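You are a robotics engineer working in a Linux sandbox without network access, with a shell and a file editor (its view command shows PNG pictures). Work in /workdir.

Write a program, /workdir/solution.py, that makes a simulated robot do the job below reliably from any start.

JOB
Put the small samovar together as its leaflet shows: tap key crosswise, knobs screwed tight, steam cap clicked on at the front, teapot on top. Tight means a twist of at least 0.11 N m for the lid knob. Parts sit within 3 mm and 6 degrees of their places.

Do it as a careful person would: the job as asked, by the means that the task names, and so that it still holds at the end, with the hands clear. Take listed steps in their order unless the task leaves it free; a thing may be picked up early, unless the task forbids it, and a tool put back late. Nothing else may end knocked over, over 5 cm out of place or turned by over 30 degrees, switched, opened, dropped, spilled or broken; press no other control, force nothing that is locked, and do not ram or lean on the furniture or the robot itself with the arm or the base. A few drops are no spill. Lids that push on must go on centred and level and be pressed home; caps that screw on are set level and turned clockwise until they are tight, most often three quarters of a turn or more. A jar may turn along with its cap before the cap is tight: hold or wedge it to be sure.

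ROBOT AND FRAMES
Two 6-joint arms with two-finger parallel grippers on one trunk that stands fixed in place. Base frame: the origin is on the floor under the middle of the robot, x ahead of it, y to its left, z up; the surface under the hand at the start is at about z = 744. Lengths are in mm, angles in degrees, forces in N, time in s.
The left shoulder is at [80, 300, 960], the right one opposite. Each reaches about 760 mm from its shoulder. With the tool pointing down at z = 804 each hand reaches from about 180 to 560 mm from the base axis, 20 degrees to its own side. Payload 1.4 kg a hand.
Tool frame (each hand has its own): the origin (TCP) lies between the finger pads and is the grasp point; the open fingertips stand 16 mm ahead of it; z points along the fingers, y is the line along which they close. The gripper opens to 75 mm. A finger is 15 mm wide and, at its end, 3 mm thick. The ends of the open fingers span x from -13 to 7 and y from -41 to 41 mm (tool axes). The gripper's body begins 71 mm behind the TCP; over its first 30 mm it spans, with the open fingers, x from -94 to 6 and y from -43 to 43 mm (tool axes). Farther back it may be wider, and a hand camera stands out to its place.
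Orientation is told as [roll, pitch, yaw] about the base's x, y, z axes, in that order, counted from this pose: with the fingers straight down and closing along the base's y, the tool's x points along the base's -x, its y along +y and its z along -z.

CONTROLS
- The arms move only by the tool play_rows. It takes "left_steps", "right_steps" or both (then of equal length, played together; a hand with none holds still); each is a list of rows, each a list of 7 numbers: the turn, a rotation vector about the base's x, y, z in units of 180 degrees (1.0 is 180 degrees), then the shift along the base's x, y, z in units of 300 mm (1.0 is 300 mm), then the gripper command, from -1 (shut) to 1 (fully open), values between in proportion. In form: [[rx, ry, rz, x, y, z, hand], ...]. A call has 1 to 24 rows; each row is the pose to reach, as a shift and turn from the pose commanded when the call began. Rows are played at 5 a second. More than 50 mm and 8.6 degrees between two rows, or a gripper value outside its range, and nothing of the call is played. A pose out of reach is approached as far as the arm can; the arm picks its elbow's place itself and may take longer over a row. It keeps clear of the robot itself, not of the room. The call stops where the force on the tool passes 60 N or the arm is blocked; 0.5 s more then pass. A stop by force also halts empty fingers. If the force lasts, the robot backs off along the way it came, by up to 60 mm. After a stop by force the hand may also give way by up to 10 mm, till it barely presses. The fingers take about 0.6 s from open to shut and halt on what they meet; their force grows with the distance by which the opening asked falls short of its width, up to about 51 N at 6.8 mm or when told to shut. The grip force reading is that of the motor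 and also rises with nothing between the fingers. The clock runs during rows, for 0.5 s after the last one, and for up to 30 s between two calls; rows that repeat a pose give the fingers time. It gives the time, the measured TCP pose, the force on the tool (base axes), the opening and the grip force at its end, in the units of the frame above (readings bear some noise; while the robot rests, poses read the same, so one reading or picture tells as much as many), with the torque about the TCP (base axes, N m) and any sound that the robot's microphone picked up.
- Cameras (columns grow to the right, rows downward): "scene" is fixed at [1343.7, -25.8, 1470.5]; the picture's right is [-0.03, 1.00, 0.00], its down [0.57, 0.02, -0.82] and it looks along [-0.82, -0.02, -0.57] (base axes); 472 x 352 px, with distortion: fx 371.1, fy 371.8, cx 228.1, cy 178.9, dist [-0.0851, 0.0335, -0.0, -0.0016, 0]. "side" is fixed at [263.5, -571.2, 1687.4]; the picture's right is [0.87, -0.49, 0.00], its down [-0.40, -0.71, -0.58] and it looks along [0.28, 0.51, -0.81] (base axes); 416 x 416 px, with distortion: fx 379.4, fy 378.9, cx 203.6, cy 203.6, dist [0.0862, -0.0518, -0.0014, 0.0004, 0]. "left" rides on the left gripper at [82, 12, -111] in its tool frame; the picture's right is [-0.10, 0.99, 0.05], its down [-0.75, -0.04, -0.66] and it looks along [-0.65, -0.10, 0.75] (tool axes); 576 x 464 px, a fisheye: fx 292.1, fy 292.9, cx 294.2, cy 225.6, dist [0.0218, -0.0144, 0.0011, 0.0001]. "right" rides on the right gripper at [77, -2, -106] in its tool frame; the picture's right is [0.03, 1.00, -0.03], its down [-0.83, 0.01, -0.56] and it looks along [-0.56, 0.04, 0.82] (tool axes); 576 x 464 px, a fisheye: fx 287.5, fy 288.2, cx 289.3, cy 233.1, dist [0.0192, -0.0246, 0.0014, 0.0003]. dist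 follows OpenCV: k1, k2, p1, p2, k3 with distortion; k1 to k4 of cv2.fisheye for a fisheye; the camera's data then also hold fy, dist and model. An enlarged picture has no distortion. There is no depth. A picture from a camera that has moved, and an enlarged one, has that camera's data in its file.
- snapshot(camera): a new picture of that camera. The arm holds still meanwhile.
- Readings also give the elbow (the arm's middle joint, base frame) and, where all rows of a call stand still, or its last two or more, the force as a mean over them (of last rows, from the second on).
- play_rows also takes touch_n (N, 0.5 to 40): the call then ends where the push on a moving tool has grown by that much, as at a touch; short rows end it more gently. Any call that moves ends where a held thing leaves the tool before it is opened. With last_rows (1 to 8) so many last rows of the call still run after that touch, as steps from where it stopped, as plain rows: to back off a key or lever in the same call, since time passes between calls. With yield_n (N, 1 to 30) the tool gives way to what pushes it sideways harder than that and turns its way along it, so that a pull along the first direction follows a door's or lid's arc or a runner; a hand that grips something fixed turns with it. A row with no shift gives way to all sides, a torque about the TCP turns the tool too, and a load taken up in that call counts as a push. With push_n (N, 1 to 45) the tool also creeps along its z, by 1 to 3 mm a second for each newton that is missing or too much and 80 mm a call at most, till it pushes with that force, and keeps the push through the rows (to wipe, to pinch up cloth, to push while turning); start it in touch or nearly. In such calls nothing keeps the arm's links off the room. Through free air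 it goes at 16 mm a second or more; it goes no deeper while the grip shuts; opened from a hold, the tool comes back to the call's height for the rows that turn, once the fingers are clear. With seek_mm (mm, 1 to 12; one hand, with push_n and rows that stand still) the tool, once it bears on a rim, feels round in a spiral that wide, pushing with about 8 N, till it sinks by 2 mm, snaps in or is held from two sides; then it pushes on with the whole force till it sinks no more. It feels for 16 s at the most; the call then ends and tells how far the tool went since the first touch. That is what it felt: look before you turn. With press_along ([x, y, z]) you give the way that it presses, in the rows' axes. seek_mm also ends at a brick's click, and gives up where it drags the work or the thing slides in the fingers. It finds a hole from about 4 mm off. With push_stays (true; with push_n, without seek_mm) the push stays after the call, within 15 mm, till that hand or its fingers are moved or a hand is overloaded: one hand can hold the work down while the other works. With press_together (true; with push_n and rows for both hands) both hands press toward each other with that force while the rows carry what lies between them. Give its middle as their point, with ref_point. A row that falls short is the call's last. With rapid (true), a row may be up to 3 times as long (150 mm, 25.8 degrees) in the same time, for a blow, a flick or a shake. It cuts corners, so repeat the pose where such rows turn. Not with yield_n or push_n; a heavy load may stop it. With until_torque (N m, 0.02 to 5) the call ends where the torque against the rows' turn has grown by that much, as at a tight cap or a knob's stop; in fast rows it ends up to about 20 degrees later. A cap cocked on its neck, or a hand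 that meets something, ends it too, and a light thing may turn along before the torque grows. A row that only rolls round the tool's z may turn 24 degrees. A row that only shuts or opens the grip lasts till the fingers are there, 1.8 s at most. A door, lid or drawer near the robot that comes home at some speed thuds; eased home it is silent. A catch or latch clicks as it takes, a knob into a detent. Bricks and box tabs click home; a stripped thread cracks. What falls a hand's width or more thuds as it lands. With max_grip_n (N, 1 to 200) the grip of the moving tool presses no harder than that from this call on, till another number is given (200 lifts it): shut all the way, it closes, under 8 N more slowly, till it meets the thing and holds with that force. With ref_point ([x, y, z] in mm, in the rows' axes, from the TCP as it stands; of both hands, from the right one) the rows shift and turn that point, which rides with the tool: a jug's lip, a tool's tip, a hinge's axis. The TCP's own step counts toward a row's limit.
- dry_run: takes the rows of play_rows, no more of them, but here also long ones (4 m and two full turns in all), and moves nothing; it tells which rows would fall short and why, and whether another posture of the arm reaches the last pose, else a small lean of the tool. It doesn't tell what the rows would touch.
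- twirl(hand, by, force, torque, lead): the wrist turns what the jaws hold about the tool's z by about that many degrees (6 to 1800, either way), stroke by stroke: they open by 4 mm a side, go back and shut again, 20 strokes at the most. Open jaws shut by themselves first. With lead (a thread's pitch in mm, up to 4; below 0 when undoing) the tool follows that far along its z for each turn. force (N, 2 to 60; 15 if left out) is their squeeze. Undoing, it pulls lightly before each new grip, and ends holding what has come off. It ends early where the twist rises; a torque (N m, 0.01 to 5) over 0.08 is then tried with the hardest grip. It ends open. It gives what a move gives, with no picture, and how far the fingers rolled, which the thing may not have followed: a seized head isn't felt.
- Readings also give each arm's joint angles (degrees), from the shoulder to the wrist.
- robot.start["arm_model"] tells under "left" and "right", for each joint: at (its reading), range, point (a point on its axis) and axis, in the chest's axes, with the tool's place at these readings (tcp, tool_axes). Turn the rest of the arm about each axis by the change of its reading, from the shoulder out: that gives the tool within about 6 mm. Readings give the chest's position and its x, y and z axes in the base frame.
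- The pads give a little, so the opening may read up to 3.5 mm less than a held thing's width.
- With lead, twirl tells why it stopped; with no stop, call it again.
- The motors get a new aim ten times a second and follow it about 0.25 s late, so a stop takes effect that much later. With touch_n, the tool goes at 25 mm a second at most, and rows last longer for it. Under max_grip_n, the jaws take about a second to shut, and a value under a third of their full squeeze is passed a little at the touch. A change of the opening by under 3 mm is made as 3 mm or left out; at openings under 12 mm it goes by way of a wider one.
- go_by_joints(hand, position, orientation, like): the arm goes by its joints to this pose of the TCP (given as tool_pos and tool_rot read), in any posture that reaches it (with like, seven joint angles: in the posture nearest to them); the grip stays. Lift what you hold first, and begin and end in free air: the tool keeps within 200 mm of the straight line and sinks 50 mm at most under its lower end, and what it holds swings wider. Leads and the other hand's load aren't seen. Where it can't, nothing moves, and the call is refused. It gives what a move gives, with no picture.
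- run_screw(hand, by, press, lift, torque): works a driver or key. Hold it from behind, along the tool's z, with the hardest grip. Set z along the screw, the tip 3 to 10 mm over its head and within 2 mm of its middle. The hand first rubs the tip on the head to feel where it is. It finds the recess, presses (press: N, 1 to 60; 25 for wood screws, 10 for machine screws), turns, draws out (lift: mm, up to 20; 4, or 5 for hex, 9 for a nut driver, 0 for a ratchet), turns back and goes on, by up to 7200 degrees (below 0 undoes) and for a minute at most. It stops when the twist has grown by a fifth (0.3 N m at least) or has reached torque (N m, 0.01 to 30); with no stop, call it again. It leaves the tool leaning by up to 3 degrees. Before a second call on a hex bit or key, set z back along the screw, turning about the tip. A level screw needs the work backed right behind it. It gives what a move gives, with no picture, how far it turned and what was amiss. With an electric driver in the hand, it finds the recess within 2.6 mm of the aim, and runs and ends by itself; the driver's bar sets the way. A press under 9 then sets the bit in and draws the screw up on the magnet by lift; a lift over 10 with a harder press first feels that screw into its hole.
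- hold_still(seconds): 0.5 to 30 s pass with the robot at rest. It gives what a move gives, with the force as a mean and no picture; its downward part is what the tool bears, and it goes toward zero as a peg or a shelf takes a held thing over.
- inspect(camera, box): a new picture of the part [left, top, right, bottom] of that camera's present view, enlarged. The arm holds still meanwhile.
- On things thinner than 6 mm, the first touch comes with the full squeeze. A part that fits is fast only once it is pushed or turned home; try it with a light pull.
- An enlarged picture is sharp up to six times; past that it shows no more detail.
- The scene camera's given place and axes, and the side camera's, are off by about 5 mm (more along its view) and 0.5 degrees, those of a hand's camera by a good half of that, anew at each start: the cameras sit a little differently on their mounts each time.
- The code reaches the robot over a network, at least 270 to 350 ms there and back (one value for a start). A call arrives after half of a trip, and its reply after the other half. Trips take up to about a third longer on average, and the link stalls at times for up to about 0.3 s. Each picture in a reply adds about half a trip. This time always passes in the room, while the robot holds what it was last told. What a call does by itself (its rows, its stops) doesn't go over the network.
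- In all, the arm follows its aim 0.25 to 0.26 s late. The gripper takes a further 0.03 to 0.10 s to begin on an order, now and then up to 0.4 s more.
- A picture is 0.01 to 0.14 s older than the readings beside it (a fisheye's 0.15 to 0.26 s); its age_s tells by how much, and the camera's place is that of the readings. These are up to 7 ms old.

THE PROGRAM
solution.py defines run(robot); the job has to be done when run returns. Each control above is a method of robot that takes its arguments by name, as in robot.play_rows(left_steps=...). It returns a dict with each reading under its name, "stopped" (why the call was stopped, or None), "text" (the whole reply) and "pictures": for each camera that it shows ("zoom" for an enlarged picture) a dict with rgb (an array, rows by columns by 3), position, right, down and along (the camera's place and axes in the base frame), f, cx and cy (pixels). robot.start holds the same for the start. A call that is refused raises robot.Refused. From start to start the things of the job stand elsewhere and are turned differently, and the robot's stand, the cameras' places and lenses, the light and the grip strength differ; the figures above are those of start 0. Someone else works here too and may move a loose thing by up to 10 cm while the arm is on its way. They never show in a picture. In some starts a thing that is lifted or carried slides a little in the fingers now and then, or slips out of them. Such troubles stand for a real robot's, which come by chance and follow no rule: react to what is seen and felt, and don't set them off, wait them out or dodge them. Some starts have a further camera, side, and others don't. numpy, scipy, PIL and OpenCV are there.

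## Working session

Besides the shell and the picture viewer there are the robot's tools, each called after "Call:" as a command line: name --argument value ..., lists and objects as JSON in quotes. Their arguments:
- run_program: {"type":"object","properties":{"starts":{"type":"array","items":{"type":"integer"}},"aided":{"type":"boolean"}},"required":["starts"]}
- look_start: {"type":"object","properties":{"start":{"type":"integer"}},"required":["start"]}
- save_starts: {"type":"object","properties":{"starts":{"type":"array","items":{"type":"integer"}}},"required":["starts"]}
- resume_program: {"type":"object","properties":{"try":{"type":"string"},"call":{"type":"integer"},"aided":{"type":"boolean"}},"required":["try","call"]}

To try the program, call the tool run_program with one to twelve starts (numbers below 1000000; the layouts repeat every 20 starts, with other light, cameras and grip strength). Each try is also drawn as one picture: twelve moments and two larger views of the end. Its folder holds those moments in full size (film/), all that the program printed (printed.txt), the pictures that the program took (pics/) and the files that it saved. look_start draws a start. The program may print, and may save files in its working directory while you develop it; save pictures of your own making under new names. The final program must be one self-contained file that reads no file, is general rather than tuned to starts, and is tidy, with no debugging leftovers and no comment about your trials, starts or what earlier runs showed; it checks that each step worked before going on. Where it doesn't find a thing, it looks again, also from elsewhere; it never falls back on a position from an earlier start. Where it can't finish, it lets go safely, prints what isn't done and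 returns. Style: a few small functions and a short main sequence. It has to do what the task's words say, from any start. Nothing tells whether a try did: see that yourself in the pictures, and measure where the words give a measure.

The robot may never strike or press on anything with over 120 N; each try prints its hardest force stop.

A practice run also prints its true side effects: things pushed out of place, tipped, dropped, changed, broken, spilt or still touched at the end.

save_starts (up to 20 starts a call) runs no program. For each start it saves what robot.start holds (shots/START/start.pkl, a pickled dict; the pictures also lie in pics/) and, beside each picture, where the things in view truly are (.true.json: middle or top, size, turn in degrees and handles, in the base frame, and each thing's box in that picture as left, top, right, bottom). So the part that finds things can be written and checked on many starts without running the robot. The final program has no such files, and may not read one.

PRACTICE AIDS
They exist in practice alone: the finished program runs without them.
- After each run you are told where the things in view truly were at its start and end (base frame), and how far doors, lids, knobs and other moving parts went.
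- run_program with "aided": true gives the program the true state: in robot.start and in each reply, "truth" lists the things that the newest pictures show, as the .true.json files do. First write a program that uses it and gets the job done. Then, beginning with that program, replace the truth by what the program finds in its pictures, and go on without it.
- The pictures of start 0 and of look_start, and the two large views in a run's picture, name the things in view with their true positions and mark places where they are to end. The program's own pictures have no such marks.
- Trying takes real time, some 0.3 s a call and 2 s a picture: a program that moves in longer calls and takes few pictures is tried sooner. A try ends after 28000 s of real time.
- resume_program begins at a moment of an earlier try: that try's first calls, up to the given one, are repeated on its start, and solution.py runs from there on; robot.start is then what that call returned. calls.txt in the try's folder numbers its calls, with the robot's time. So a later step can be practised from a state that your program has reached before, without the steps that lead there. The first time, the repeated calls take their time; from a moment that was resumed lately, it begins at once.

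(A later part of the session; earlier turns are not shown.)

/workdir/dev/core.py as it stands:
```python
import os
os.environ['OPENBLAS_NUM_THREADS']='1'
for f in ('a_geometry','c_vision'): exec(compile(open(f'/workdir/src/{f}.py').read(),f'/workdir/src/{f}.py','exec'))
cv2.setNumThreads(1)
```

```bash
cd /workdir && cat src/h_steps.py dev/rig.py dev/r1.py dev/r2.py dev/ed.py
```

```text
# ---------------------------------------------------------------- handling

def parking(arm):
    return aimed(65 * arm.side, 25, [230, 630 * arm.side, 1060])


def make_way(arm):
    """Takes an arm from its starting pose up and out of the cameras' view."""
    up = aimed(heading(arm.pose[:3, 3] - arm.base), 25, [*arm.pose[:2, 3], 1060])
    arm.follow(glide([arm.pose, up, aimed(30 * arm.side, 25, [370, 480 * arm.side, 1060]), parking(arm)], arm.base), 45)


def travel(bench, arm, goal):
    """Takes a hand to a goal by a clear way."""
    if norm(gap(arm.pose, goal)[:3]) > 100:
        arm.sag = np.zeros(6)
    arm.follow(route(bench, arm, goal), 40)


def park(bench, arm):
    if norm(gap(arm.pose, parking(arm))[:3]) > 60:
        travel(bench, arm, parking(arm))


def get_bearings(bench, arm):
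    """Learns an arm's errors from a look at the samovar, before it goes near anything."""
    base = bench.body.pose[:3, 3]
    for turn in (25, -20):
        bearing = heading(base - arm.base) + turn
        travel(bench, arm, aimed(bearing, 35, base + rot(bearing * UP) @ [-120, 0, 290]))
        if arm.finger_match < 0.33:
            arm.find_fingers()
        if see(bench, arm, bench.body, 45, 180).match > FAIR:
            arm.knows_errors = True


def take_hold(arm, thing, tool, width):
    """Shuts the fingers on a thing, at a tool pose close by."""
    if not arm.settle(tool, 1.0):
        raise Trouble("the fingers have met something")
    hold = inv(arm.pose) @ thing.pose
    arm.set_grip(0, max_grip_n=thing.squeeze)
    if abs(arm.opening + 1.5 - width) > 3.5:
        arm.set_grip(width + PLAY)
        raise Trouble("the fingers have missed it")
    arm.held, arm.hold, arm.width = thing, hold, width


def approach(bench, thing, planner):
    """Brings a hand, with open fingers, just short of the grasp that a planner picks. Gives the planner's move."""
    move = planner(bench, thing)
    for reach in (25, 15, 15, 15):
        arm = move.arm
        park(bench, bench.arms[arm is bench.arms[0]])
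        if not arm.knows_errors:
            get_bearings(bench, arm)
        expected = thing.pose
        travel(bench, arm, raised(backed_off(expected @ move.grasp, move.width, 55), 15))
        arm.set_grip(move.width + PLAY)
        if see(bench, arm, thing, reach, 180).match < FAIR:
            raise Trouble("it is not where it was")
        if norm(gap(expected, thing.pose)) < 5:
            break
        move = planner(bench, thing)
    else:
        raise Trouble("it does not lie still")
    travel(bench, arm, backed_off(thing.pose @ move.grasp, move.width, 26))
    arm.settle(backed_off(thing.pose @ move.grasp, move.width, 22), 2.0)
    if see(bench, arm, thing).match < FAIR:
        raise Trouble("it is not to be seen from close by")
    arm.creep(backed_off(thing.pose @ move.grasp, move.width, 20))
    return move


def pick(bench, thing):
    """Takes a part up for its next move, and gives that move."""
    move = approach(bench, thing, plan)
    take_hold(move.arm, thing, thing.pose @ move.grasp, move.width)
    thing.seated = False
    move.arm.move(raised(move.arm.pose, 32))
    see_held(bench, move.arm, 6)
    return move


def placing(bench, arm, goal, rise):
    """The pose, of all that look like a goal, in which the held thing is easiest to set down."""
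    goals = np.array([goal @ spin(turn) for turn in range(0, 360, arm.held.period or 5)])
    return goals[awkwardness(bench, arm, arm.held, goal, goals @ inv(arm.hold), arm.width, rise).argmin()]


def let_go(bench, arm):
    """Opens the fingers."""
    thing, arm.held = arm.held, None
    arm.ease()
    if not thing.seated:
        thing.pose = arm.pose @ arm.hold
    arm.set_grip(arm.width + PLAY)


def release(bench, arm):
    """Lets go of the held thing and draws the hand back."""
    if arm.held:
        let_go(bench, arm)
    arm.creep(backed_off(arm.pose, arm.width, 30))


def set_down(bench, arm, goal):
    """Sets the held thing down for a new grasp."""
    goal = placing(bench, arm, goal, 30)
    travel(bench, arm, raised(goal, 25) @ inv(arm.hold))
    see_held(bench, arm, 6)
    arm.settle(raised(goal, 10) @ inv(arm.hold), 1.2)
    arm.lower(goal @ inv(arm.hold))
    release(bench, arm)


def line_up(bench, arm):
    """Brings the held part just over its seat. Gives the pose that it is to have there."""
    thing = arm.held
    turn = inv(thing.goal) @ placing(bench, arm, thing.goal, thing.depth + 25)

    def over(height):
        return raised(thing.goal @ turn, thing.depth + height) @ inv(arm.hold)

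    travel(bench, arm, over(30))
    for reach in (20, 5, 5, 5):
        seen = see_held(bench, arm, min(reach, 8)), see(bench, arm, thing.parent, reach, 10, (thing.goal[:3, 3] + thing.depth * UP, 35))
        if min(fit.match for fit in seen) < FAIR:
            raise Trouble("it is not to be seen over its seat")
        in_line = reach == 5 and norm(gap(arm.pose, over(7))[:2]) < 2.5
        arm.settle(over(7), 0.7 if in_line else 1.2)
        if in_line:
            break
    return thing.goal @ turn


def insert(bench, arm):
    """Lowers the held part into its seat, as far as it goes without force."""
    thing = arm.held
    for attempt in range(5):
        aside = shift(*(rot(120 * attempt * UP) @ [1.2 * (attempt > 1), 0, 0]))
        left = arm.lower(aside @ raised(line_up(bench, arm), thing.rest) @ inv(arm.hold))
        if left < 2.5:
            thing.seated = True
            bench.update(thing, raised(thing.goal, thing.rest))
            return
        arm.move(raised(arm.pose, thing.depth - thing.rest - left + 14))
    raise Trouble("it does not go into its seat")


def fit_part(bench, thing):
    """Takes a part to its seat. Gives the arm, which still holds it."""
    for _ in range(4):
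        move = pick(bench, thing)
        if move.stopover is None:
            break
        set_down(bench, move.arm, move.stopover)
    insert(bench, move.arm)
    return move.arm


def steadying(bench, thing, force):
    """A push on a part that points into the samovar's foot, so that it keeps the samovar from sliding and tipping."""
    return force * unit(0.3 * (bench.body.pose[:3, 3] - thing.centre) - 130 * UP)


def plan_strokes(bench, knob):
    """The grasp from which a knob is best turned clockwise, with the angle of a stroke."""
    costs, moves = grasp_costs(bench, knob, knob.pose, 0), []
    for sweep in (40, 60, 90, 120):
        ahead = [np.roll(costs, k, 2) for k in range(sweep // 10 + 1)]
        moves.append(Move(bench, knob, 0.7 * costs + np.mean(ahead, 0) + 0.3 * np.max(ahead, 0) + 240 / sweep, np.zeros_like(costs)))
        moves[-1].sweep = sweep
    return min(moves, key=lambda move: move.cost)


def stroke(bench, arm, sweep):
    """Turns the held knob clockwise. Tells whether it has come tight."""
    start, centre, push = arm.pose, arm.held.centre, steadying(bench, arm.held, 8)
    for angles in np.split(np.arange(5, sweep + 1, 5), int(np.ceil(sweep / 30))):
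        arm.creep(*[about(centre, -angle * UP) @ start for angle in (angles[0] - 5, *angles)], push=push)
        if arm.twist > TIGHT:
            return True
    return False


TIGHT = 0.2


def screw_tight(bench, knob):
    """Turns a knob that sits on its stud, stroke by stroke, till it is tight."""
    move = approach(bench, knob, plan_strokes)
    arm = move.arm
    for _ in range(1800 // move.sweep):
        take_hold(arm, knob, knob.pose @ move.grasp, move.width)
        tight = stroke(bench, arm, move.sweep)
        let_go(bench, arm)
        if tight:
            release(bench, arm)
            return
        arm.follow([about(knob.centre, angle * UP) @ arm.pose for angle in range(0, move.sweep + 1, 5)], 9)
        if see(bench, arm, knob, 5).match < FAIR:
            raise Trouble("it is not to be seen on its stud")
    raise Trouble("it does not come tight")


# ================================================================ development rig
import os, pickle, time, traceback
from proxy import Proxy
np.set_printoptions(precision=1, suppress=True, linewidth=200)
cv2.setNumThreads(1)
TN={'samovar':'small samovar','lid board':'samovar lid board','lid':'small samovar lid','crown':'samovar crown','teapot':'spotted teapot','teapot lid':'spotted teapot lid','lid knob 1':'lid knob','lid knob 2':'lid knob'}
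class Rig: pass
RIG=Rig(); RIG.last=None; RIG.depth=0
def log(*a):
    with open('trace.txt','a') as f: print('%3d'%RIG.robot.n,'  '*RIG.depth,*a,file=f)
def fmt(v): return '['+' '.join('%.1f'%x for x in v)+']'
def true_of(thing,T):
    L=[t for t in (RIG.robot.truth or []) if t['name']==TN.get(thing.name,thing.name)]
    c=apply(T,thing.shape.centre)
    return min(L,key=lambda t:norm(t['centre']-c)) if L else None
def err(thing,T):
    t=true_of(thing,T)
    if t is None: return ''
    return 'err%s yaw%.0f tilt%.0f/%.0f'%(fmt(apply(T,thing.shape.centre)-t['centre']),wrap(heading(T[:,0])-t['yaw'],thing.period) if thing.period else 0,angle_between(T[:3,2],UP),t['tilt'])
def wrapped(name,after):
    f=globals()[name]
    def g(*a,**k):
        RIG.depth+=1
        try: r=f(*a,**k)
        finally: RIG.depth-=1
        after(r,*a,**k); return r
    globals()[name]=g
def save_fit(tag,name,fit):
    if RIG.last is None: return
    pics,shape,T=RIG.last; os.makedirs('fits',exist_ok=True)
    im=np.hstack([cv2.resize(M.draw(p,[(shape,T)],size=480),(480,480)) for p in pics]).copy()
    cv2.putText(im,'%d %s %s %.2f'%(RIG.robot.n,tag,name,fit.match),(4,16),0,.55,(255,255,0),2)
    cv2.imwrite('fits/%03d_%s_%s.jpg'%(RIG.robot.n,tag,name.replace(' ','')),im[...,::-1])
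def _refine(r,pics,shape,*a,**k): RIG.last=([copy.copy(p) for p in pics],shape,r.pose)
wrapped('refine',_refine)
def _see(r,bench,arm,thing,*a,**k):
    log('see',arm.hand[0],thing.name,'%.2f/%d'%(r.match,r.points),'off',fmt(arm.offset),'slack',fmt(arm.slack[2:]),err(thing,thing.pose)); save_fit('see',thing.name,r)
    RIG.robot.note(dict(call='see',n=RIG.robot.n,thing=thing.name,hand=arm.hand,match=r.match,rel=inv(RIG.last[0][0].pose)@RIG.last[2],tool=arm.pose,read=arm.read,mount=arm.mount,pose=thing.pose))
wrapped('see',_see)
def _held(r,bench,arm,*a,**k):
    t=arm.held; T=arm.pose@arm.hold; h=arm.hold
    log('held',t.name,'%.2f/%d'%(r.match,r.points),'hold',fmt(apply(h,t.shape.centre)),'axis',fmt(100*h[:3,2]),'to goal',fmt(np.r_[apply(inv(t.goal),T[:3,3]),rotvec(swing(UP,T[:3,2]))[:2],wrap(heading(T[:,0])-heading(t.goal[:,0]),t.period) if t.period else 0])); save_fit('held',t.name,r)
    RIG.robot.note(dict(call='held',n=RIG.robot.n,thing=t.name,hand=arm.hand,match=r.match,rel=inv(RIG.last[0][0].pose)@RIG.last[2],tool=arm.pose,read=arm.read,mount=arm.mount,pose=T))
wrapped('see_held',_held)
wrapped('find',lambda r,b,t,*a,**k:log('find',t.name,'%.2f'%r.match,err(t,r.pose)))
wrapped('find_samovar',lambda r,b:log('samovar',err(b.body,b.body.pose),'level %.1f'%b.level))
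wrapped('find_board',lambda r,b,t,s:log(t.name,err(t,t.pose)))
wrapped('plan',lambda m,b,t:log('plan',t.name,m.arm.hand,'lean',m.lean,'w',m.width,'cost %.1f'%m.cost,'stopover'*(m.stopover is not None)))
_play=Arm.play
def play(s,aims,**o):
    steps=[gap(s.aim,T) for T in aims]
    try: r=_play(s,aims,**o)
    except Trouble as e: log('TROUBLE',e,s.reply['stopped']); raise
    R=s.reply; h=s.hand
    extra=[l for l in R['text'].split('\n') if l and not l.startswith(('time_s','left','right','chest'))]
    if RIG.quiet and not extra: return r
    log('play',h[0],len(steps),fmt(steps[-1]),o or '','g%.0f'%s.grip,'-> open %.1f'%s.opening,'F',fmt(R[h+'_force']),'Mz %.2f'%R[h+'_moment'][2],*extra); return r
Arm.play=play
RIG.quiet=0
def quiet(name):
    f=getattr(Arm,name)
    def g(s,T,*a,**k):
        RIG.quiet+=1; n=RIG.robot.n
        try: r=f(s,T,*a,**k)
        finally: RIG.quiet-=1
        log(name,s.hand[0],'x%d'%(RIG.robot.n-n),'left',fmt(gap(s.pose,T)),'sag',fmt(s.sag[:3]),'' if r is True else r if r is False else '%.1f'%r); return r
    setattr(Arm,name,g)
quiet('settle'); quiet('lower')
_creep=Arm.creep
def creep(s,*path,push=None):
    if push is None: return _creep(s,*path)
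    RIG.quiet+=push is not None
    try: _creep(s,*path,push=push)
    finally: RIG.quiet-=push is not None
    if push is not None: log('push',fmt(gap(path[-1],s.pose)[[0,1,2,5]]),'F',fmt(s.reply[s.hand+'_force']),'Mz',s.reply[s.hand+'_moment'][2],truths(TN.get(s.held.name,s.held.name),'small samovar lid','small samovar',near=s.pose[:3,3]))
Arm.creep=creep
ARM_KEYS='sag aim width offset slack doubt mount told_mount hold grip knows_errors finger_match'.split()
def state(b):
    return dict(n=RIG.robot.n,level=b.level,things={t.name:{k:getattr(t,k) for k in('pose','seated','sure','done')} for t in(b.body,*b.boards,*b.parts)},
           arms=[{**{k:getattr(a,k) for k in ARM_KEYS},'read':a.read,'opening':a.opening,'held':a.held and a.held.name} for a in b.arms])
def restore(b,d):
    b.level=d['level']; N={t.name:t for t in(b.body,*b.boards,*b.parts)}
    for n,v in d['things'].items(): N[n].__dict__.update(v)
    for a,v in zip(b.arms,d['arms']): a.__dict__.update(v); a.held=N.get(v['held'])
    return N
def checkpoint(b,tag,**extra):
    pickle.dump(dict(state(b),start=RIG.start,extra=extra),open('cp_%03d.pkl'%RIG.robot.n,'wb')); log('=== checkpoint',tag)
def cased(name):
    f=globals()[name]
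    def g(b,arm,*a,**k):
        s=state(b); r=f(b,arm,*a,**k)
        RIG.robot.note(dict(call='case',fn=name,hand=arm.hand,args=[x.name if isinstance(x,Thing) else x for x in a],kw=k,before=s,after=state(b),match=r.match)); return r
    globals()[name]=g
cased('see'); cased('see_held')
def begin(robot,resume=None):
    RIG.robot=robot=Proxy(robot); RIG.start={'pictures':robot.start['pictures']} if not resume else None
    if not resume: return Bench(robot),None
    d=pickle.load(open(resume,'rb')); RIG.start=d['start']; robot.n=d['n']
    now=robot.hold_still(seconds=0.5); robot.start={**now,**d['start']}
    Arm.find_fingers=lambda s:None
    b=Bench(robot); restore(b,d)
    return b,d['extra']
def truths(*names,near=np.zeros(3)):
    L=[min(c,key=lambda t:norm(t['centre']-near)) for n in names for c in [[t for t in RIG.robot.truth or [] if t['name']==n]] if c]
    return ' | '.join('%d %d %d y%d t%d'%(*t['centre'],t['yaw'],t['tilt']) for t in L)
def run(robot):
    b,_=begin(robot)
    for a in b.arms: make_way(a)
    survey(b); checkpoint(b,'survey')
    for t in (b.key,b.lid,*b.knobs,b.cap):
        try:
            a=fit_part(b,t)
            checkpoint(b,t.name+' held',hand=a.hand)
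            if t is b.cap: break
            release(b,a)
            if t in b.knobs: screw_tight(b,t); t.pose=t.goal
        except Trouble as e: print(t.name,e); return
        t.done=True
        checkpoint(b,t.name)
def stroke(bench, arm, sweep):
    start, centre, push = arm.pose, arm.held.centre, steadying(bench, arm.held, 10)
    a=0
    while a<sweep:
        d=min(10 if RIG.slow else 30,sweep-a)
        arm.creep(*[about(centre, -x * UP) @ start for x in range(a,a+d+1,5)], push=push); a+=d
        if arm.twist>.12: RIG.slow=1
        if RIG.slow:
            arm.take_in(bench.robot.hold_still(seconds=1)); log('   still',arm.twist); RIG.slow+=1; RIG.k+=1
        if arm.twist > 0.9 or RIG.k>22: return True
    return False
def run(robot):
    b,x=begin(robot,'/workdir/runs/021_start3/cp_140.pkl'); RIG.slow=RIG.k=0
    screw_tight(b,b.knobs[0])
def sub(p,a,b):
    p='/workdir/'+p; s=open(p).read(); assert a in s,(p,a[:60]); open(p,'w').write(s.replace(a,b))
def between(p,a,b,new):
    p='/workdir/'+p; s=open(p).read(); i=s.index(a); j=s.index(b,i+1) if b else len(s); open(p,'w').write(s[:i]+new+s[j:])
```

```bash
cd /workdir && cat dev/models.py dev/params.json dev/truth.py tools/fits.py tools/steps.py dev/replay.py
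```

```text
import sys; sys.path.insert(0,'/workdir/dev')
from core import *
import json
P0=dict(
 knob=dict(r0=8.5,z1=12,r1=11.72,z2=16.5,z3=30.5,r2=7.2,z4=34.2,rb=4,z5=34.8,rh=3.1,rc=4.1),
 cap=dict(r=9.37,z1=14,r2=2,z2=18.75),
 key=dict(r0=3.8,z0=3.5,r1=5.7,z1=20,rc=9.3,z2=23.5,rn=4,t=3.1,zb=25.5,xa=14,za=37,xb=16.2,zc=42,xc=13.3,zd=52.5,ze=57.8,hx=7.3,hz=42.3,hz2=50,hr=3),
 lid=dict(R=70.3,z1=6,z2=8.5,zm=12.5,rg=33,rg2=32.2,zg2=14.2,zg=14.5,rc=23.5,zc=14.6,zt=32,ri=21.3,rb=19.9,sx=51.5,sr=2.9,sz=23.5,vy=48,vr=5.5,vz=21,vh=3),
 crown=dict(r0=26,z1=17,R=36,z2=28,zt=38,ra=32.5,rb=30.5,zb=36,zl=31.5,rl=27,rm=21.5,zm=17,ri=20,zi=15.5),
 pot=dict(zb=15,zc=25,zd=35,ze=44,r0=28,z0=7,ra=26,rb=34.5,rc=38.3,rd=37.5,re=32.5,zn=50,rn=23.4,zt=60,rr=21.2,ri=19,rs=38.3,zs=27,ss=6.3,
          hx1=28,hz1=48,hx2=45,hz2=51,hx3=56,hz3=44,hx4=57,hz4=28,hx5=49,hz5=19,hx6=34,hz6=18,hr=4,sx1=35,sz1=22,sx2=51,sz2=28,sx3=57,sz3=42,sx4=61,sz4=55,sr1=7.5,sr2=5.5,sr3=4.2,sr4=3),
 potlid=dict(r0=18.3,z1=7,R=23.4,z2=9.3,zm=13.5,rk0=5,zk0=16,rk=7.5,zk1=23,zk2=26.5,rk3=4,zt=30),
 body=dict(zt=150,R=72.5,Ri=66,zr=143,Rw=71.5,rb3=70,rb2=63,rb1=47,zn1=43,rn=27,zn0=30,rf=46,zp=17,rc=19,zc=199,rct=17.5,rcd=16,hw=54,zp0=12,
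           ty=100,tr=11.5,tz=85,tz1=57,tr1=9,tz0=52,thc=7,th=6,pz=71,pr=6.5,sy=127,sr=4.5,sz=48,hx=97.5,hz=138,hr=8,hl=28,zb1=135,zb2=103),
)
def knob(p): return Shape(Lathe([(0,11),(p.rh,11,0),(p.rh,1),(p.rc,0),(p.r0,0),(p.r0,p.z1,1),(p.r1,p.z2,0),(p.r1,p.z3),(p.r2,p.z4),(p.rb,p.z4,0),(p.rb,p.z5),(0,p.z5)]))
def cap(p): return Shape(Lathe([(0,0),(p.r,0),(p.r,p.z1),(p.r2,p.z2,0),(0,p.z2)]))
def key(p):
    side=[(p.xa,p.za),(p.xb,p.zc),(p.xc,p.zd)]
    poly=[(0,p.zb),(0,p.ze)]+side+[(-x,z) for x,z in side]
    return Shape(Lathe([(0,0),(p.r0,0),(p.r1,p.z0,0),(p.r1,p.z1),(p.rc,p.z1),(p.rc,p.z2),(p.rn,p.z2),(p.rn,p.zb+4,0),(0,p.zb+4)]),
                 Hull([(x,y,z) for x,z in poly for y in (-p.t,p.t)]))
def lid(p):
    return Shape(Lathe([(p.rb,p.zc-3,0),(62,5,0),(62,0,0),(65,0),(65,p.z1,0),(p.R,p.z1),(p.R,p.z2),(52,p.zm,0),(p.rg,p.zg,1),(p.rg2,p.zg2,1),(p.rc,p.zc,0),(p.rc,p.zt),(p.ri,p.zt),(p.rb,p.zt-1.4)],sides=64),
      marks=[*[Lathe([(0,11),(p.sr,11,0),(p.sr,p.sz-p.sc,0),(p.sr2,p.sz),(0,p.sz)],(s*p.sx,0,0),sides=20) for s in(-1,1)],
      Lathe([(0,12),(p.vr,12,0),(p.vr,p.vz-p.vc,0),(p.vr2,p.vz,1),(p.vh,p.vz,1),(0,p.vz)],(0,-p.vy,0),sides=24)])
def crown(p): return Shape(Lathe([(p.ri,0),(p.r0,0),(p.r0,p.z1),(p.R,p.z2),(p.R,p.zt),(p.ra,p.zt),(p.rb,p.zb),(p.rb,p.zl,0),(p.rl,p.zl),(p.rm,p.zm),(p.ri,p.zi,1)],sides=48))
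def pot(p):
    spots=[]
    for k in range(10):
        a=np.radians(36*k); d=np.array([np.cos(a),np.sin(a),0]); spots.append(Lathe([(0,-1),(p.ss,-1,0),(p.ss,0),(0,0)],d*p.rs+p.zs*UP,d,16))
    return Shape(Lathe([(0,0),(p.r0,0),(p.r0,p.z0),(p.ra,p.z0+.3,0),(p.rb,p.zb,0),(p.rc,p.zc,0),(p.rd,p.zd,0),(p.re,p.ze,0),(p.rn,p.zn,1),(p.rn,p.zt),(p.rr,p.zt,1),(p.ri,p.zt-1,1),(p.ri,48,0),(0,48)],sides=48),marks=[*spots,
      *tube([(getattr(p,f'hx{i}'),0,getattr(p,f'hz{i}'),p.hr) for i in range(1,7)]),*tube([(-getattr(p,f'sx{i}'),0,getattr(p,f'sz{i}'),getattr(p,f'sr{i}')) for i in range(1,5)])])
def potlid(p): return Shape(Lathe([(0,0),(p.r0,0),(p.r0,p.z1),(p.R,p.z1),(p.R,p.z2),(14,p.zm,0),(p.rk0,p.zk0,1),(p.rk,p.zk1,1),(p.rk,p.zk2),(p.rk3,p.zt),(0,p.zt)]))
P0['body']=dict(zt=150,R=72.5,Ri=66,zr=143,Rw=70.5,rb3=69,zb3=88,rb2=62,zb2=66,rb1=46,zb1=50,zn1=43,rn=26,zn0=32,rf=46,zp=17,zf=19,rc=19,zc=199.2,rct=17.5,zct=197,rcd=16,hw=54,zp0=12,
   ty=100,tr=11.4,tz=85,tz1=59,tr1=9,tz0=55,thc=7.2,th=6,thz=84,pz=73,pr=6,cr=7.1,cy=84,sy=128,sr=4.7,sz=51,dy=116.5,dr=5.8,hx=97.3,hz=138,hr=8.2,hl=28,ba=103,bb=134,Rb=72,bw=1.2,zi=84,fx=46,fr=10.5)
def body(p):
    band=lambda z:[(p.Rw,z-1,0),(p.Rb,z,1),(p.Rw,z+p.bw,1)]
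    bend=[(0,-p.dy-(p.sy-p.dy)*np.sin(a),p.pz-(p.sy-p.dy)*(1-np.cos(a)),p.sr) for a in np.radians([0,30,60,90])]
    return Shape(Lathe([(0,p.zp-1),(p.rf,p.zp-1,0),(p.rf,p.zf),(p.rn+4,p.zn0-5,0),(p.rn,p.zn0,1),(p.rn,p.zn1,1),(p.rb1,p.zb1,0),(p.rb2,p.zb2,0),(p.rb3,p.zb3,0),*band(p.ba),*band(p.bb),(p.Rw,p.zt),(p.Ri,p.zt),(p.Ri,p.zi+15,0),(50,p.zi,0),(0,p.zi)],sides=64),
      Lathe([(0,79),(p.rc,79,0),(p.rc,p.zct,0),(p.rct,p.zc),(p.rcd,p.zc,1),(0,p.zc)]),
      marks=[box((-p.hw,p.hw),(-p.hw,p.hw),(p.zp0,p.zp)),
      Lathe([(0,p.tz0),(p.tr1,p.tz0),(p.tr1,p.tz1,0),(p.tr,p.tz1),(p.tr,p.tz),(p.thc,p.tz),(p.th,p.thz),(p.th,62,0),(0,62)],(0,-p.ty,0)),
      rod((0,-58,p.pz),(0,-p.cy-1,p.pz),p.pr,ends=0),rod((0,-p.cy,p.pz),(0,-p.ty+8,p.pz),p.cr),rod((0,-p.ty-8,p.pz),(0,-p.dy,p.pz),p.dr),
      *tube(bend),Lathe([(0,p.sz),(p.sr,p.sz),(p.sr,bend[-1][2],0),(0,bend[-1][2])],(0,-p.sy,0),sides=24),
      *[rod((s*p.hx,-p.hl,p.hz),(s*p.hx,p.hl,p.hz),p.hr) for s in(-1,1)]])
from types import SimpleNamespace as NS
def params():
    P={k:dict(v) for k,v in P0.items()}
    if os.path.exists('/workdir/dev/params.json'):
        for k,v in json.load(open('/workdir/dev/params.json')).items():
            if k in P: P[k].update({a:b for a,b in v.items() if a in P[k]})
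    return P
def build(n,p): return globals()[n](NS(**p))
NAME=dict(knob='lid knob',cap='steam cap',key='tap key',lid='small samovar lid',crown='samovar crown',pot='spotted teapot',potlid='spotted teapot lid',body='small samovar')
def true_poses(n,t,shape):
    c=np.array(t['centre'],float)
    if t.get('tilt',0)<3:
        R=rot(t['yaw']*UP); off={'body':[0,-29.5,0],'pot':[-1.5,0,0]}.get(n,[0,0,0]); p=c-R@off; p[2]=t['foot_top_z'][0]
        return [pose(R,p)]
    o=[]
    for a in range(0,360,15):
        for r in ([0] if n!='key' else [0,90]):
            R=rot(a*UP)@rot([0,t['tilt'],0])@rot(r*UP); o.append(pose(R,c-R@shape.centre))
    return o
def draw(pic,items,crop=None,size=480):
    k=size/max(pic.rgb.shape[:2]); im=cv2.resize(pic.rgb,None,fx=k,fy=k,interpolation=cv2.INTER_AREA if k<1 else cv2.INTER_CUBIC)
    for shape,T in items:
        P,W=outline(pic,shape,T,350)
        if not len(P): continue
        off,tr,_=pull(pic,T,P,W,1.0)
        for q,t in zip(pic.project(apply(T,P)),tr):
            cv2.circle(im,tuple(int(x) for x in np.round(((q+.5)*k-.5)*16)),14,(0,255,0) if t>.3 else (255,0,255),-1,cv2.LINE_AA,4)
    return im
P0['fingers']=dict(za=15.5,xa=4.5,ba=-5,ta=2.5, zb=-9,xb=6.6,bb=-29,tb=6,ib=1, xc=6.8,bc=-47,tc=12,ic=3, xd=7,td=20.5)
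def fingers(p,opening=75):
    L=[(p.za,p.xa,p.ba,p.ta,0),(p.zb,p.xb,p.bb,p.tb,p.ib),(-28,p.xc,p.bc,p.tc,p.ic),(-52,p.xd,-88,p.td,8)]
    S=[]
    for s in(-1,1):
        for a,b in zip(L,L[1:]):
            S.append(Hull([(x,s*(opening/2+y),z) for z,x0,x1,t,i in(a,b) for x,y in((x0,0),(x0,t),(x1,t),(x1,i))]))
    sh=Shape(*S,bulk=[box((-94,7),(-opening/2-21,opening/2+21),(-66,-53))]); e=sh.edges
    keep=(abs(e[:,2]-e[:,5])>1)|(e[:,2]>p.za-.1)
    keep&=np.einsum('ij,ij->i',e[:,6:9],e[:,9:12])<.95
    sh.edges=e[keep]
    return sh
def build(n,p,*a): return globals()[n](NS(**p),*a)
def blockers(e):
    if e['cam'] not in HANDS: return []
    h=e['cam']; T=pose(Rotation.from_euler('xyz',e['st'][h+'_tool_rot'],degrees=True).as_matrix()@np.diag([-1.,1,-1]),e['st'][h+'_tool_pos'])
    return [(build('fingers',params()['fingers'],e['st'][h+'_opening']),T)]

P0['board']=dict(X=105,Y=135,w=6,rx=51,ry=-89,R=16.4,rc=7.5,rb=6.3)
def board(p,ring=0):
    S=[box((-p.X,p.X),(-p.Y,p.Y),(0,9)),*[box((s*p.X,s*(p.X-p.w)),(-p.Y,p.Y),(8,12)) for s in(-1,1)]]
    if ring: S.append(Lathe([(p.rb,8,0),(p.R,8,0),(p.R,30),(p.rc,30),(p.rb,28.8)],(p.rx,p.ry,0),sides=32))
    return Shape(*S)
def joint(p,which):
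    d=vars(p); L,B=(f(NS(**{k[2:]:v for k,v in d.items() if k[:2]==c})) for f,c in((lid,'l.'),(body,'b.')))
    if which=='lid': return L
    if which=='body': return B
    if which=='covered': return Shape(*B.plain,marks=B.marked,bulk=[Placed(s,shift(z=d['l.seat'])) for s in L.solids])
    return Shape(*L.plain,*[Placed(s,shift(z=-d['l.seat'])) for s in B.plain],marks=L.marked)
P0['lid'].update(seat=145.5,sc=1.,sr2=2.,vr2=4.3,vc=1.2)
{"fingers": {"za": 15.5, "xa": 4.209, "ba": -7.432, "ta": 2.923, "zb": -14.02, "xb": 6.6, "bb": -31.652, "tb": 6.361, "ib": 0.499, "xc": 6.8, "bc": -47.0, "tc": 11.959, "ic": 3.0, "xd": 7.0, "td": 21.642}, "body": {"zt": 151.877, "R": 70.32, "Ri": 63.432, "zr": 147.0, "Rw": 70.258, "rb3": 69.839, "zb3": 86.199, "rb2": 62.381, "zb2": 65.244, "rb1": 45.108, "zb1": 50.675, "zn1": 43.0, "rn": 26.847, "zn0": 30.371, "rf": 45.987, "zp": 17.568, "zf": 17.564, "rc": 18.922, "zc": 199.0, "rct": 16.99, "zct": 195.648, "rcd": 15.761, "hw": 53.842, "zp0": 11.327, "ty": 102.044, "tr": 11.541, "tz": 85.594, "tz1": 61.485, "tr1": 8.801, "tz0": 55.883, "thc": 7.278, "th": 6.275, "thz": 84.465, "pz": 72.626, "pr": 5.986, "cr": 7.082, "cy": 86.982, "sy": 129.871, "sr": 4.607, "sz": 49.257, "dy": 117.694, "dr": 5.378, "hx": 98.262, "hz": 135.966, "hr": 7.164, "hl": 24.901, "ba": 107.373, "bb": 137.324, "Rb": 71.412, "bw": 0.872, "zi": 84.0, "fx": 46.0, "fr": 10.5}, "knob": {"r0": 8.346, "z1": 11.827, "r1": 11.3, "z2": 16.744, "z3": 30.581, "r2": 6.889, "z4": 34.544, "rb": 3.841, "z5": 35.366, "rh": 3.249, "rc": 4.272}, "cap": {"r": 9.37, "z1": 13.845, "r2": 3.103, "z2": 18.758}, "key": {"r0": 4.215, "z0": 3.199, "r1": 5.928, "z1": 20.0, "rc": 9.405, "z2": 23.205, "rn": 3.663, "t": 3.024, "zb": 23.953, "xa": 14.891, "za": 37.573, "xb": 16.402, "zc": 41.859, "xc":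 13.212, "zd": 52.659, "ze": 57.8, "hx": 7.3, "hz": 42.3, "hz2": 50.0, "hr": 3.0}, "lid": {"R": 70.3, "z1": 6.0, "z2": 9.028, "zm": 12.5, "rg": 33.521, "rg2": 32.294, "zg2": 14.024, "zg": 14.162, "rc": 24.407, "zc": 13.912, "zt": 30.985, "ri": 21.535, "rb": 20.019, "sx": 52.713, "sr": 2.808, "sz": 22.948, "vy": 47.886, "vr": 5.401, "vz": 21.104, "vh": 2.885, "seat": 146.039, "sc": 1.409, "sr2": 1.983, "vr2": 4.473, "vc": 0.941}, "crown": {"r0": 24.652, "z1": 15.937, "R": 36.0, "z2": 28.762, "zt": 37.873, "ra": 32.407, "rb": 30.391, "zb": 35.774, "zl": 30.956, "rl": 26.442, "rm": 21.5, "zm": 17.0, "ri": 21.34, "zi": 15.826}, "pot": {"zb": 16.332, "zc": 25.123, "zd": 35.157, "ze": 41.624, "r0": 27.495, "z0": 7.637, "ra": 26.481, "rb": 35.581, "rc": 39.072, "rd": 36.748, "re": 34.003, "zn": 48.756, "rn": 22.979, "zt": 60.226, "rr": 21.206, "ri": 19.402, "rs": 37.727, "zs": 28.579, "ss": 5.558, "hx1": 28.685, "hz1": 45.755, "hx2": 45.564, "hz2": 49.409, "hx3": 57.308, "hz3": 43.604, "hx4": 57.345, "hz4": 28.794, "hx5": 47.855, "hz5": 19.448, "hx6": 33.421, "hz6": 17.405, "hr": 3.703, "sx1": 34.422, "sz1": 21.404, "sx2": 50.69, "sz2": 28.232, "sx3": 54.851, "sz3": 41.728, "sx4": 58.556, "sz4": 54.109, "sr1": 7.156, "sr2": 5.36, "sr3": 4.239, "sr4": 3.555}, "potlid": {"r0": 19.127, "z1": 7.165, "R": 23.4, "z2": 9.193, "zm": 13.5, "rk0": 5.548, "zk0": 15.772, "rk": 7.393, "zk1": 23.674, "zk2": 27.039, "rk3": 3.927, "zt": 30.129}}import json,os
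def truth(i):
    T={}
    for c in ['scene','side','left','right']:
        try: t=json.load(open(f'/workdir/shots/{i}/pics/000_{c}.true.json'))['things']
        except: continue
        for x in t: T[(x['name'],tuple(x['centre']))]=x
    o={}
    for x in T.values(): o.setdefault(x['name'],[]).append(x)
    return o
if __name__=='__main__':
  ids=sorted((int(x) for x in os.listdir('/workdir/shots')),key=lambda i:(i%20,i))
  for i in ids:
    T=truth(i)
    def f(n): return ' '.join('(%d,%d %d%s)'%(*x['centre'][:2],x['yaw'],' T%d'%x['tilt'] if x['tilt'] else '') for x in T.get(n,[]))
    print(i,'S'+f('small samovar'),'key'+f('tap key'),'lid'+f('small samovar lid'),'kn'+f('lid knob'),'cap'+f('steam cap'),'cr'+f('samovar crown'),'pot'+f('spotted teapot'),'pl'+f('spotted teapot lid'), '' if os.path.exists(f'/workdir/shots/{i}/pics/000_side.png') else 'NOSIDE')
import sys,glob,cv2,numpy as np
sys.path.insert(0,'/workdir/dev')
from vis import tile
ims=[]; sc=.8; cols=4
for a in sys.argv[1:]:
    if a[0]=='x': sc=float(a[1:]); cols=int(3.3/sc); continue
    run,ns=a.split(':')
    for n in ns.split(','):
        for f in sorted(glob.glob(f'/workdir/runs/{run.replace("_","_start")}/fits/{int(n):03d}_*')):
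            im=cv2.imread(f)[...,::-1]; ims+=[im[:,k:k+480] for k in range(0,im.shape[1],480)]
tile(ims,'/tmp/o.jpg',min(cols,len(ims)),sc)
import sys; sys.path.insert(0,'/workdir/dev')
from t_stiff import *
np.set_printoptions(precision=1)
run,h,a,b,name=sys.argv[1:6]; R0=None
for e in read_log(f'/workdir/runs/{run.replace("_","_start")}/log.pks'):
    if e['call']=='play_rows' and int(a)<=e['n']<=int(b):
        R=rd(e['st'],h); R0=R if R0 is None else R0; r=np.array(e['args'][h+'_steps'][-1])
        print(e['n'],'cmd',fmt(np.r_[r[3:6]*300,r[:3]*180]),'at',fmt(gap(R0,R)),'q',e['st'][h+'_joint angles'][0],e['st'][h+'_joint angles'][-2:],*[('%d %d %d'%tuple(t['centre']),t['tilt']) for t in e['truth'] or [] if t['name']==name])
import os; os.environ['OPENBLAS_NUM_THREADS']='1'
import sys,glob,time; sys.path[:0]=['/workdir/dev','/workdir']
os.makedirs('/tmp/rp',exist_ok=True); os.chdir('/tmp/rp')
import solution as S
from solution import *
from vis import tile
S.save_fit=lambda *a:None; S.log=lambda *a:None
def entries(path):
    with open(path,'rb') as f:
        while 1:
            try: yield pickle.load(f)
            except (EOFError,pickle.UnpicklingError): return
def dec(p): return {**p,'rgb':cv2.imdecode(p['rgb'],1)}
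class Fake:
    n=0; truth=None
    def note(s,e): pass
    def snapshot(s,camera): return {'pictures':{camera:dec(s.snaps[camera])}}
    def inspect(s,**k): s.last=s.queue.pop(0) if s.queue else s.last; return {'pictures':{'zoom':dec(s.last)}}
Arm.find_fingers=lambda s:None
def cases(runs,pick=lambda c:True):
    for f in sorted(sum((glob.glob(f'/workdir/runs/{r.replace("_","_start")}{"" if "_" in r else "*"}/log.pks') for r in runs),[])):
        R=Fake(); R.snaps={}; pics=[]; b=None
        for e in entries(f):
            R.truth=e.get('truth') or R.truth
            if e['call']=='snapshot': R.snaps[e['cam']]=e['pic']; R.start={**e['st'],'pictures':{}}
            if e['call']=='inspect': pics=pics[-5:]+[e]
            if e['call']=='case':
                k=HANDS.index(e['hand']); e['thing']=e['args'][0] if e['fn']!='see_held' else e['before']['arms'][k]['held']
                e['id']=f.split('/')[3].replace('start','')+':%d'%e['after']['n']; e['seated']=e['before']['things'][e['thing']]['seated']
                if not pick(e): continue
                RIG.robot=R; b=b or Bench(R); N=restore(b,e['before']); R.queue=[p['pic'] for p in pics if p['n']>e['before']['n']]
                t=time.process_time()
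                e['fit']=getattr(S,e['fn'])(b,b.arms[k],*[N[a] if isinstance(a,str) else a for a in e['args']],**e['kw'])
                e['time']=time.process_time()-t; e['last']=RIG.last; e['b']=b; e['arm']=b.arms[k]; e['obj']=N[e['thing']]; e['truth']=R.truth
                yield e
def overlay(e,k=0,size=500):
    pics,shape,T=e['last']; im=M.draw(pics[k],[(shape,T)],size=size); cv2.putText(im,'%s %.2f'%(e['id'],e['fit'].match),(4,16),0,.55,(255,255,0),2); return im
if __name__=='__main__':
    G={}
    for e in cases(sys.argv[1].split(','),eval('lambda c:'+(sys.argv[2] if len(sys.argv)>2 else 'True'))):
        G.setdefault((e['fn'],e['thing'].rstrip('12 '),e['seated']),[]).append((e['match'],e['fit'].match,e['time'],e['id']))
    for k,v in sorted(G.items()):
        a=np.array([x[:3] for x in v]); print(*k,len(v),'old %.3f new %.3f t %.1f'%tuple(a.mean(0)),'worst',*['%s %.2f'%(x[3],x[1]) for x in sorted(v,key=lambda x:x[1])[:3]])
```

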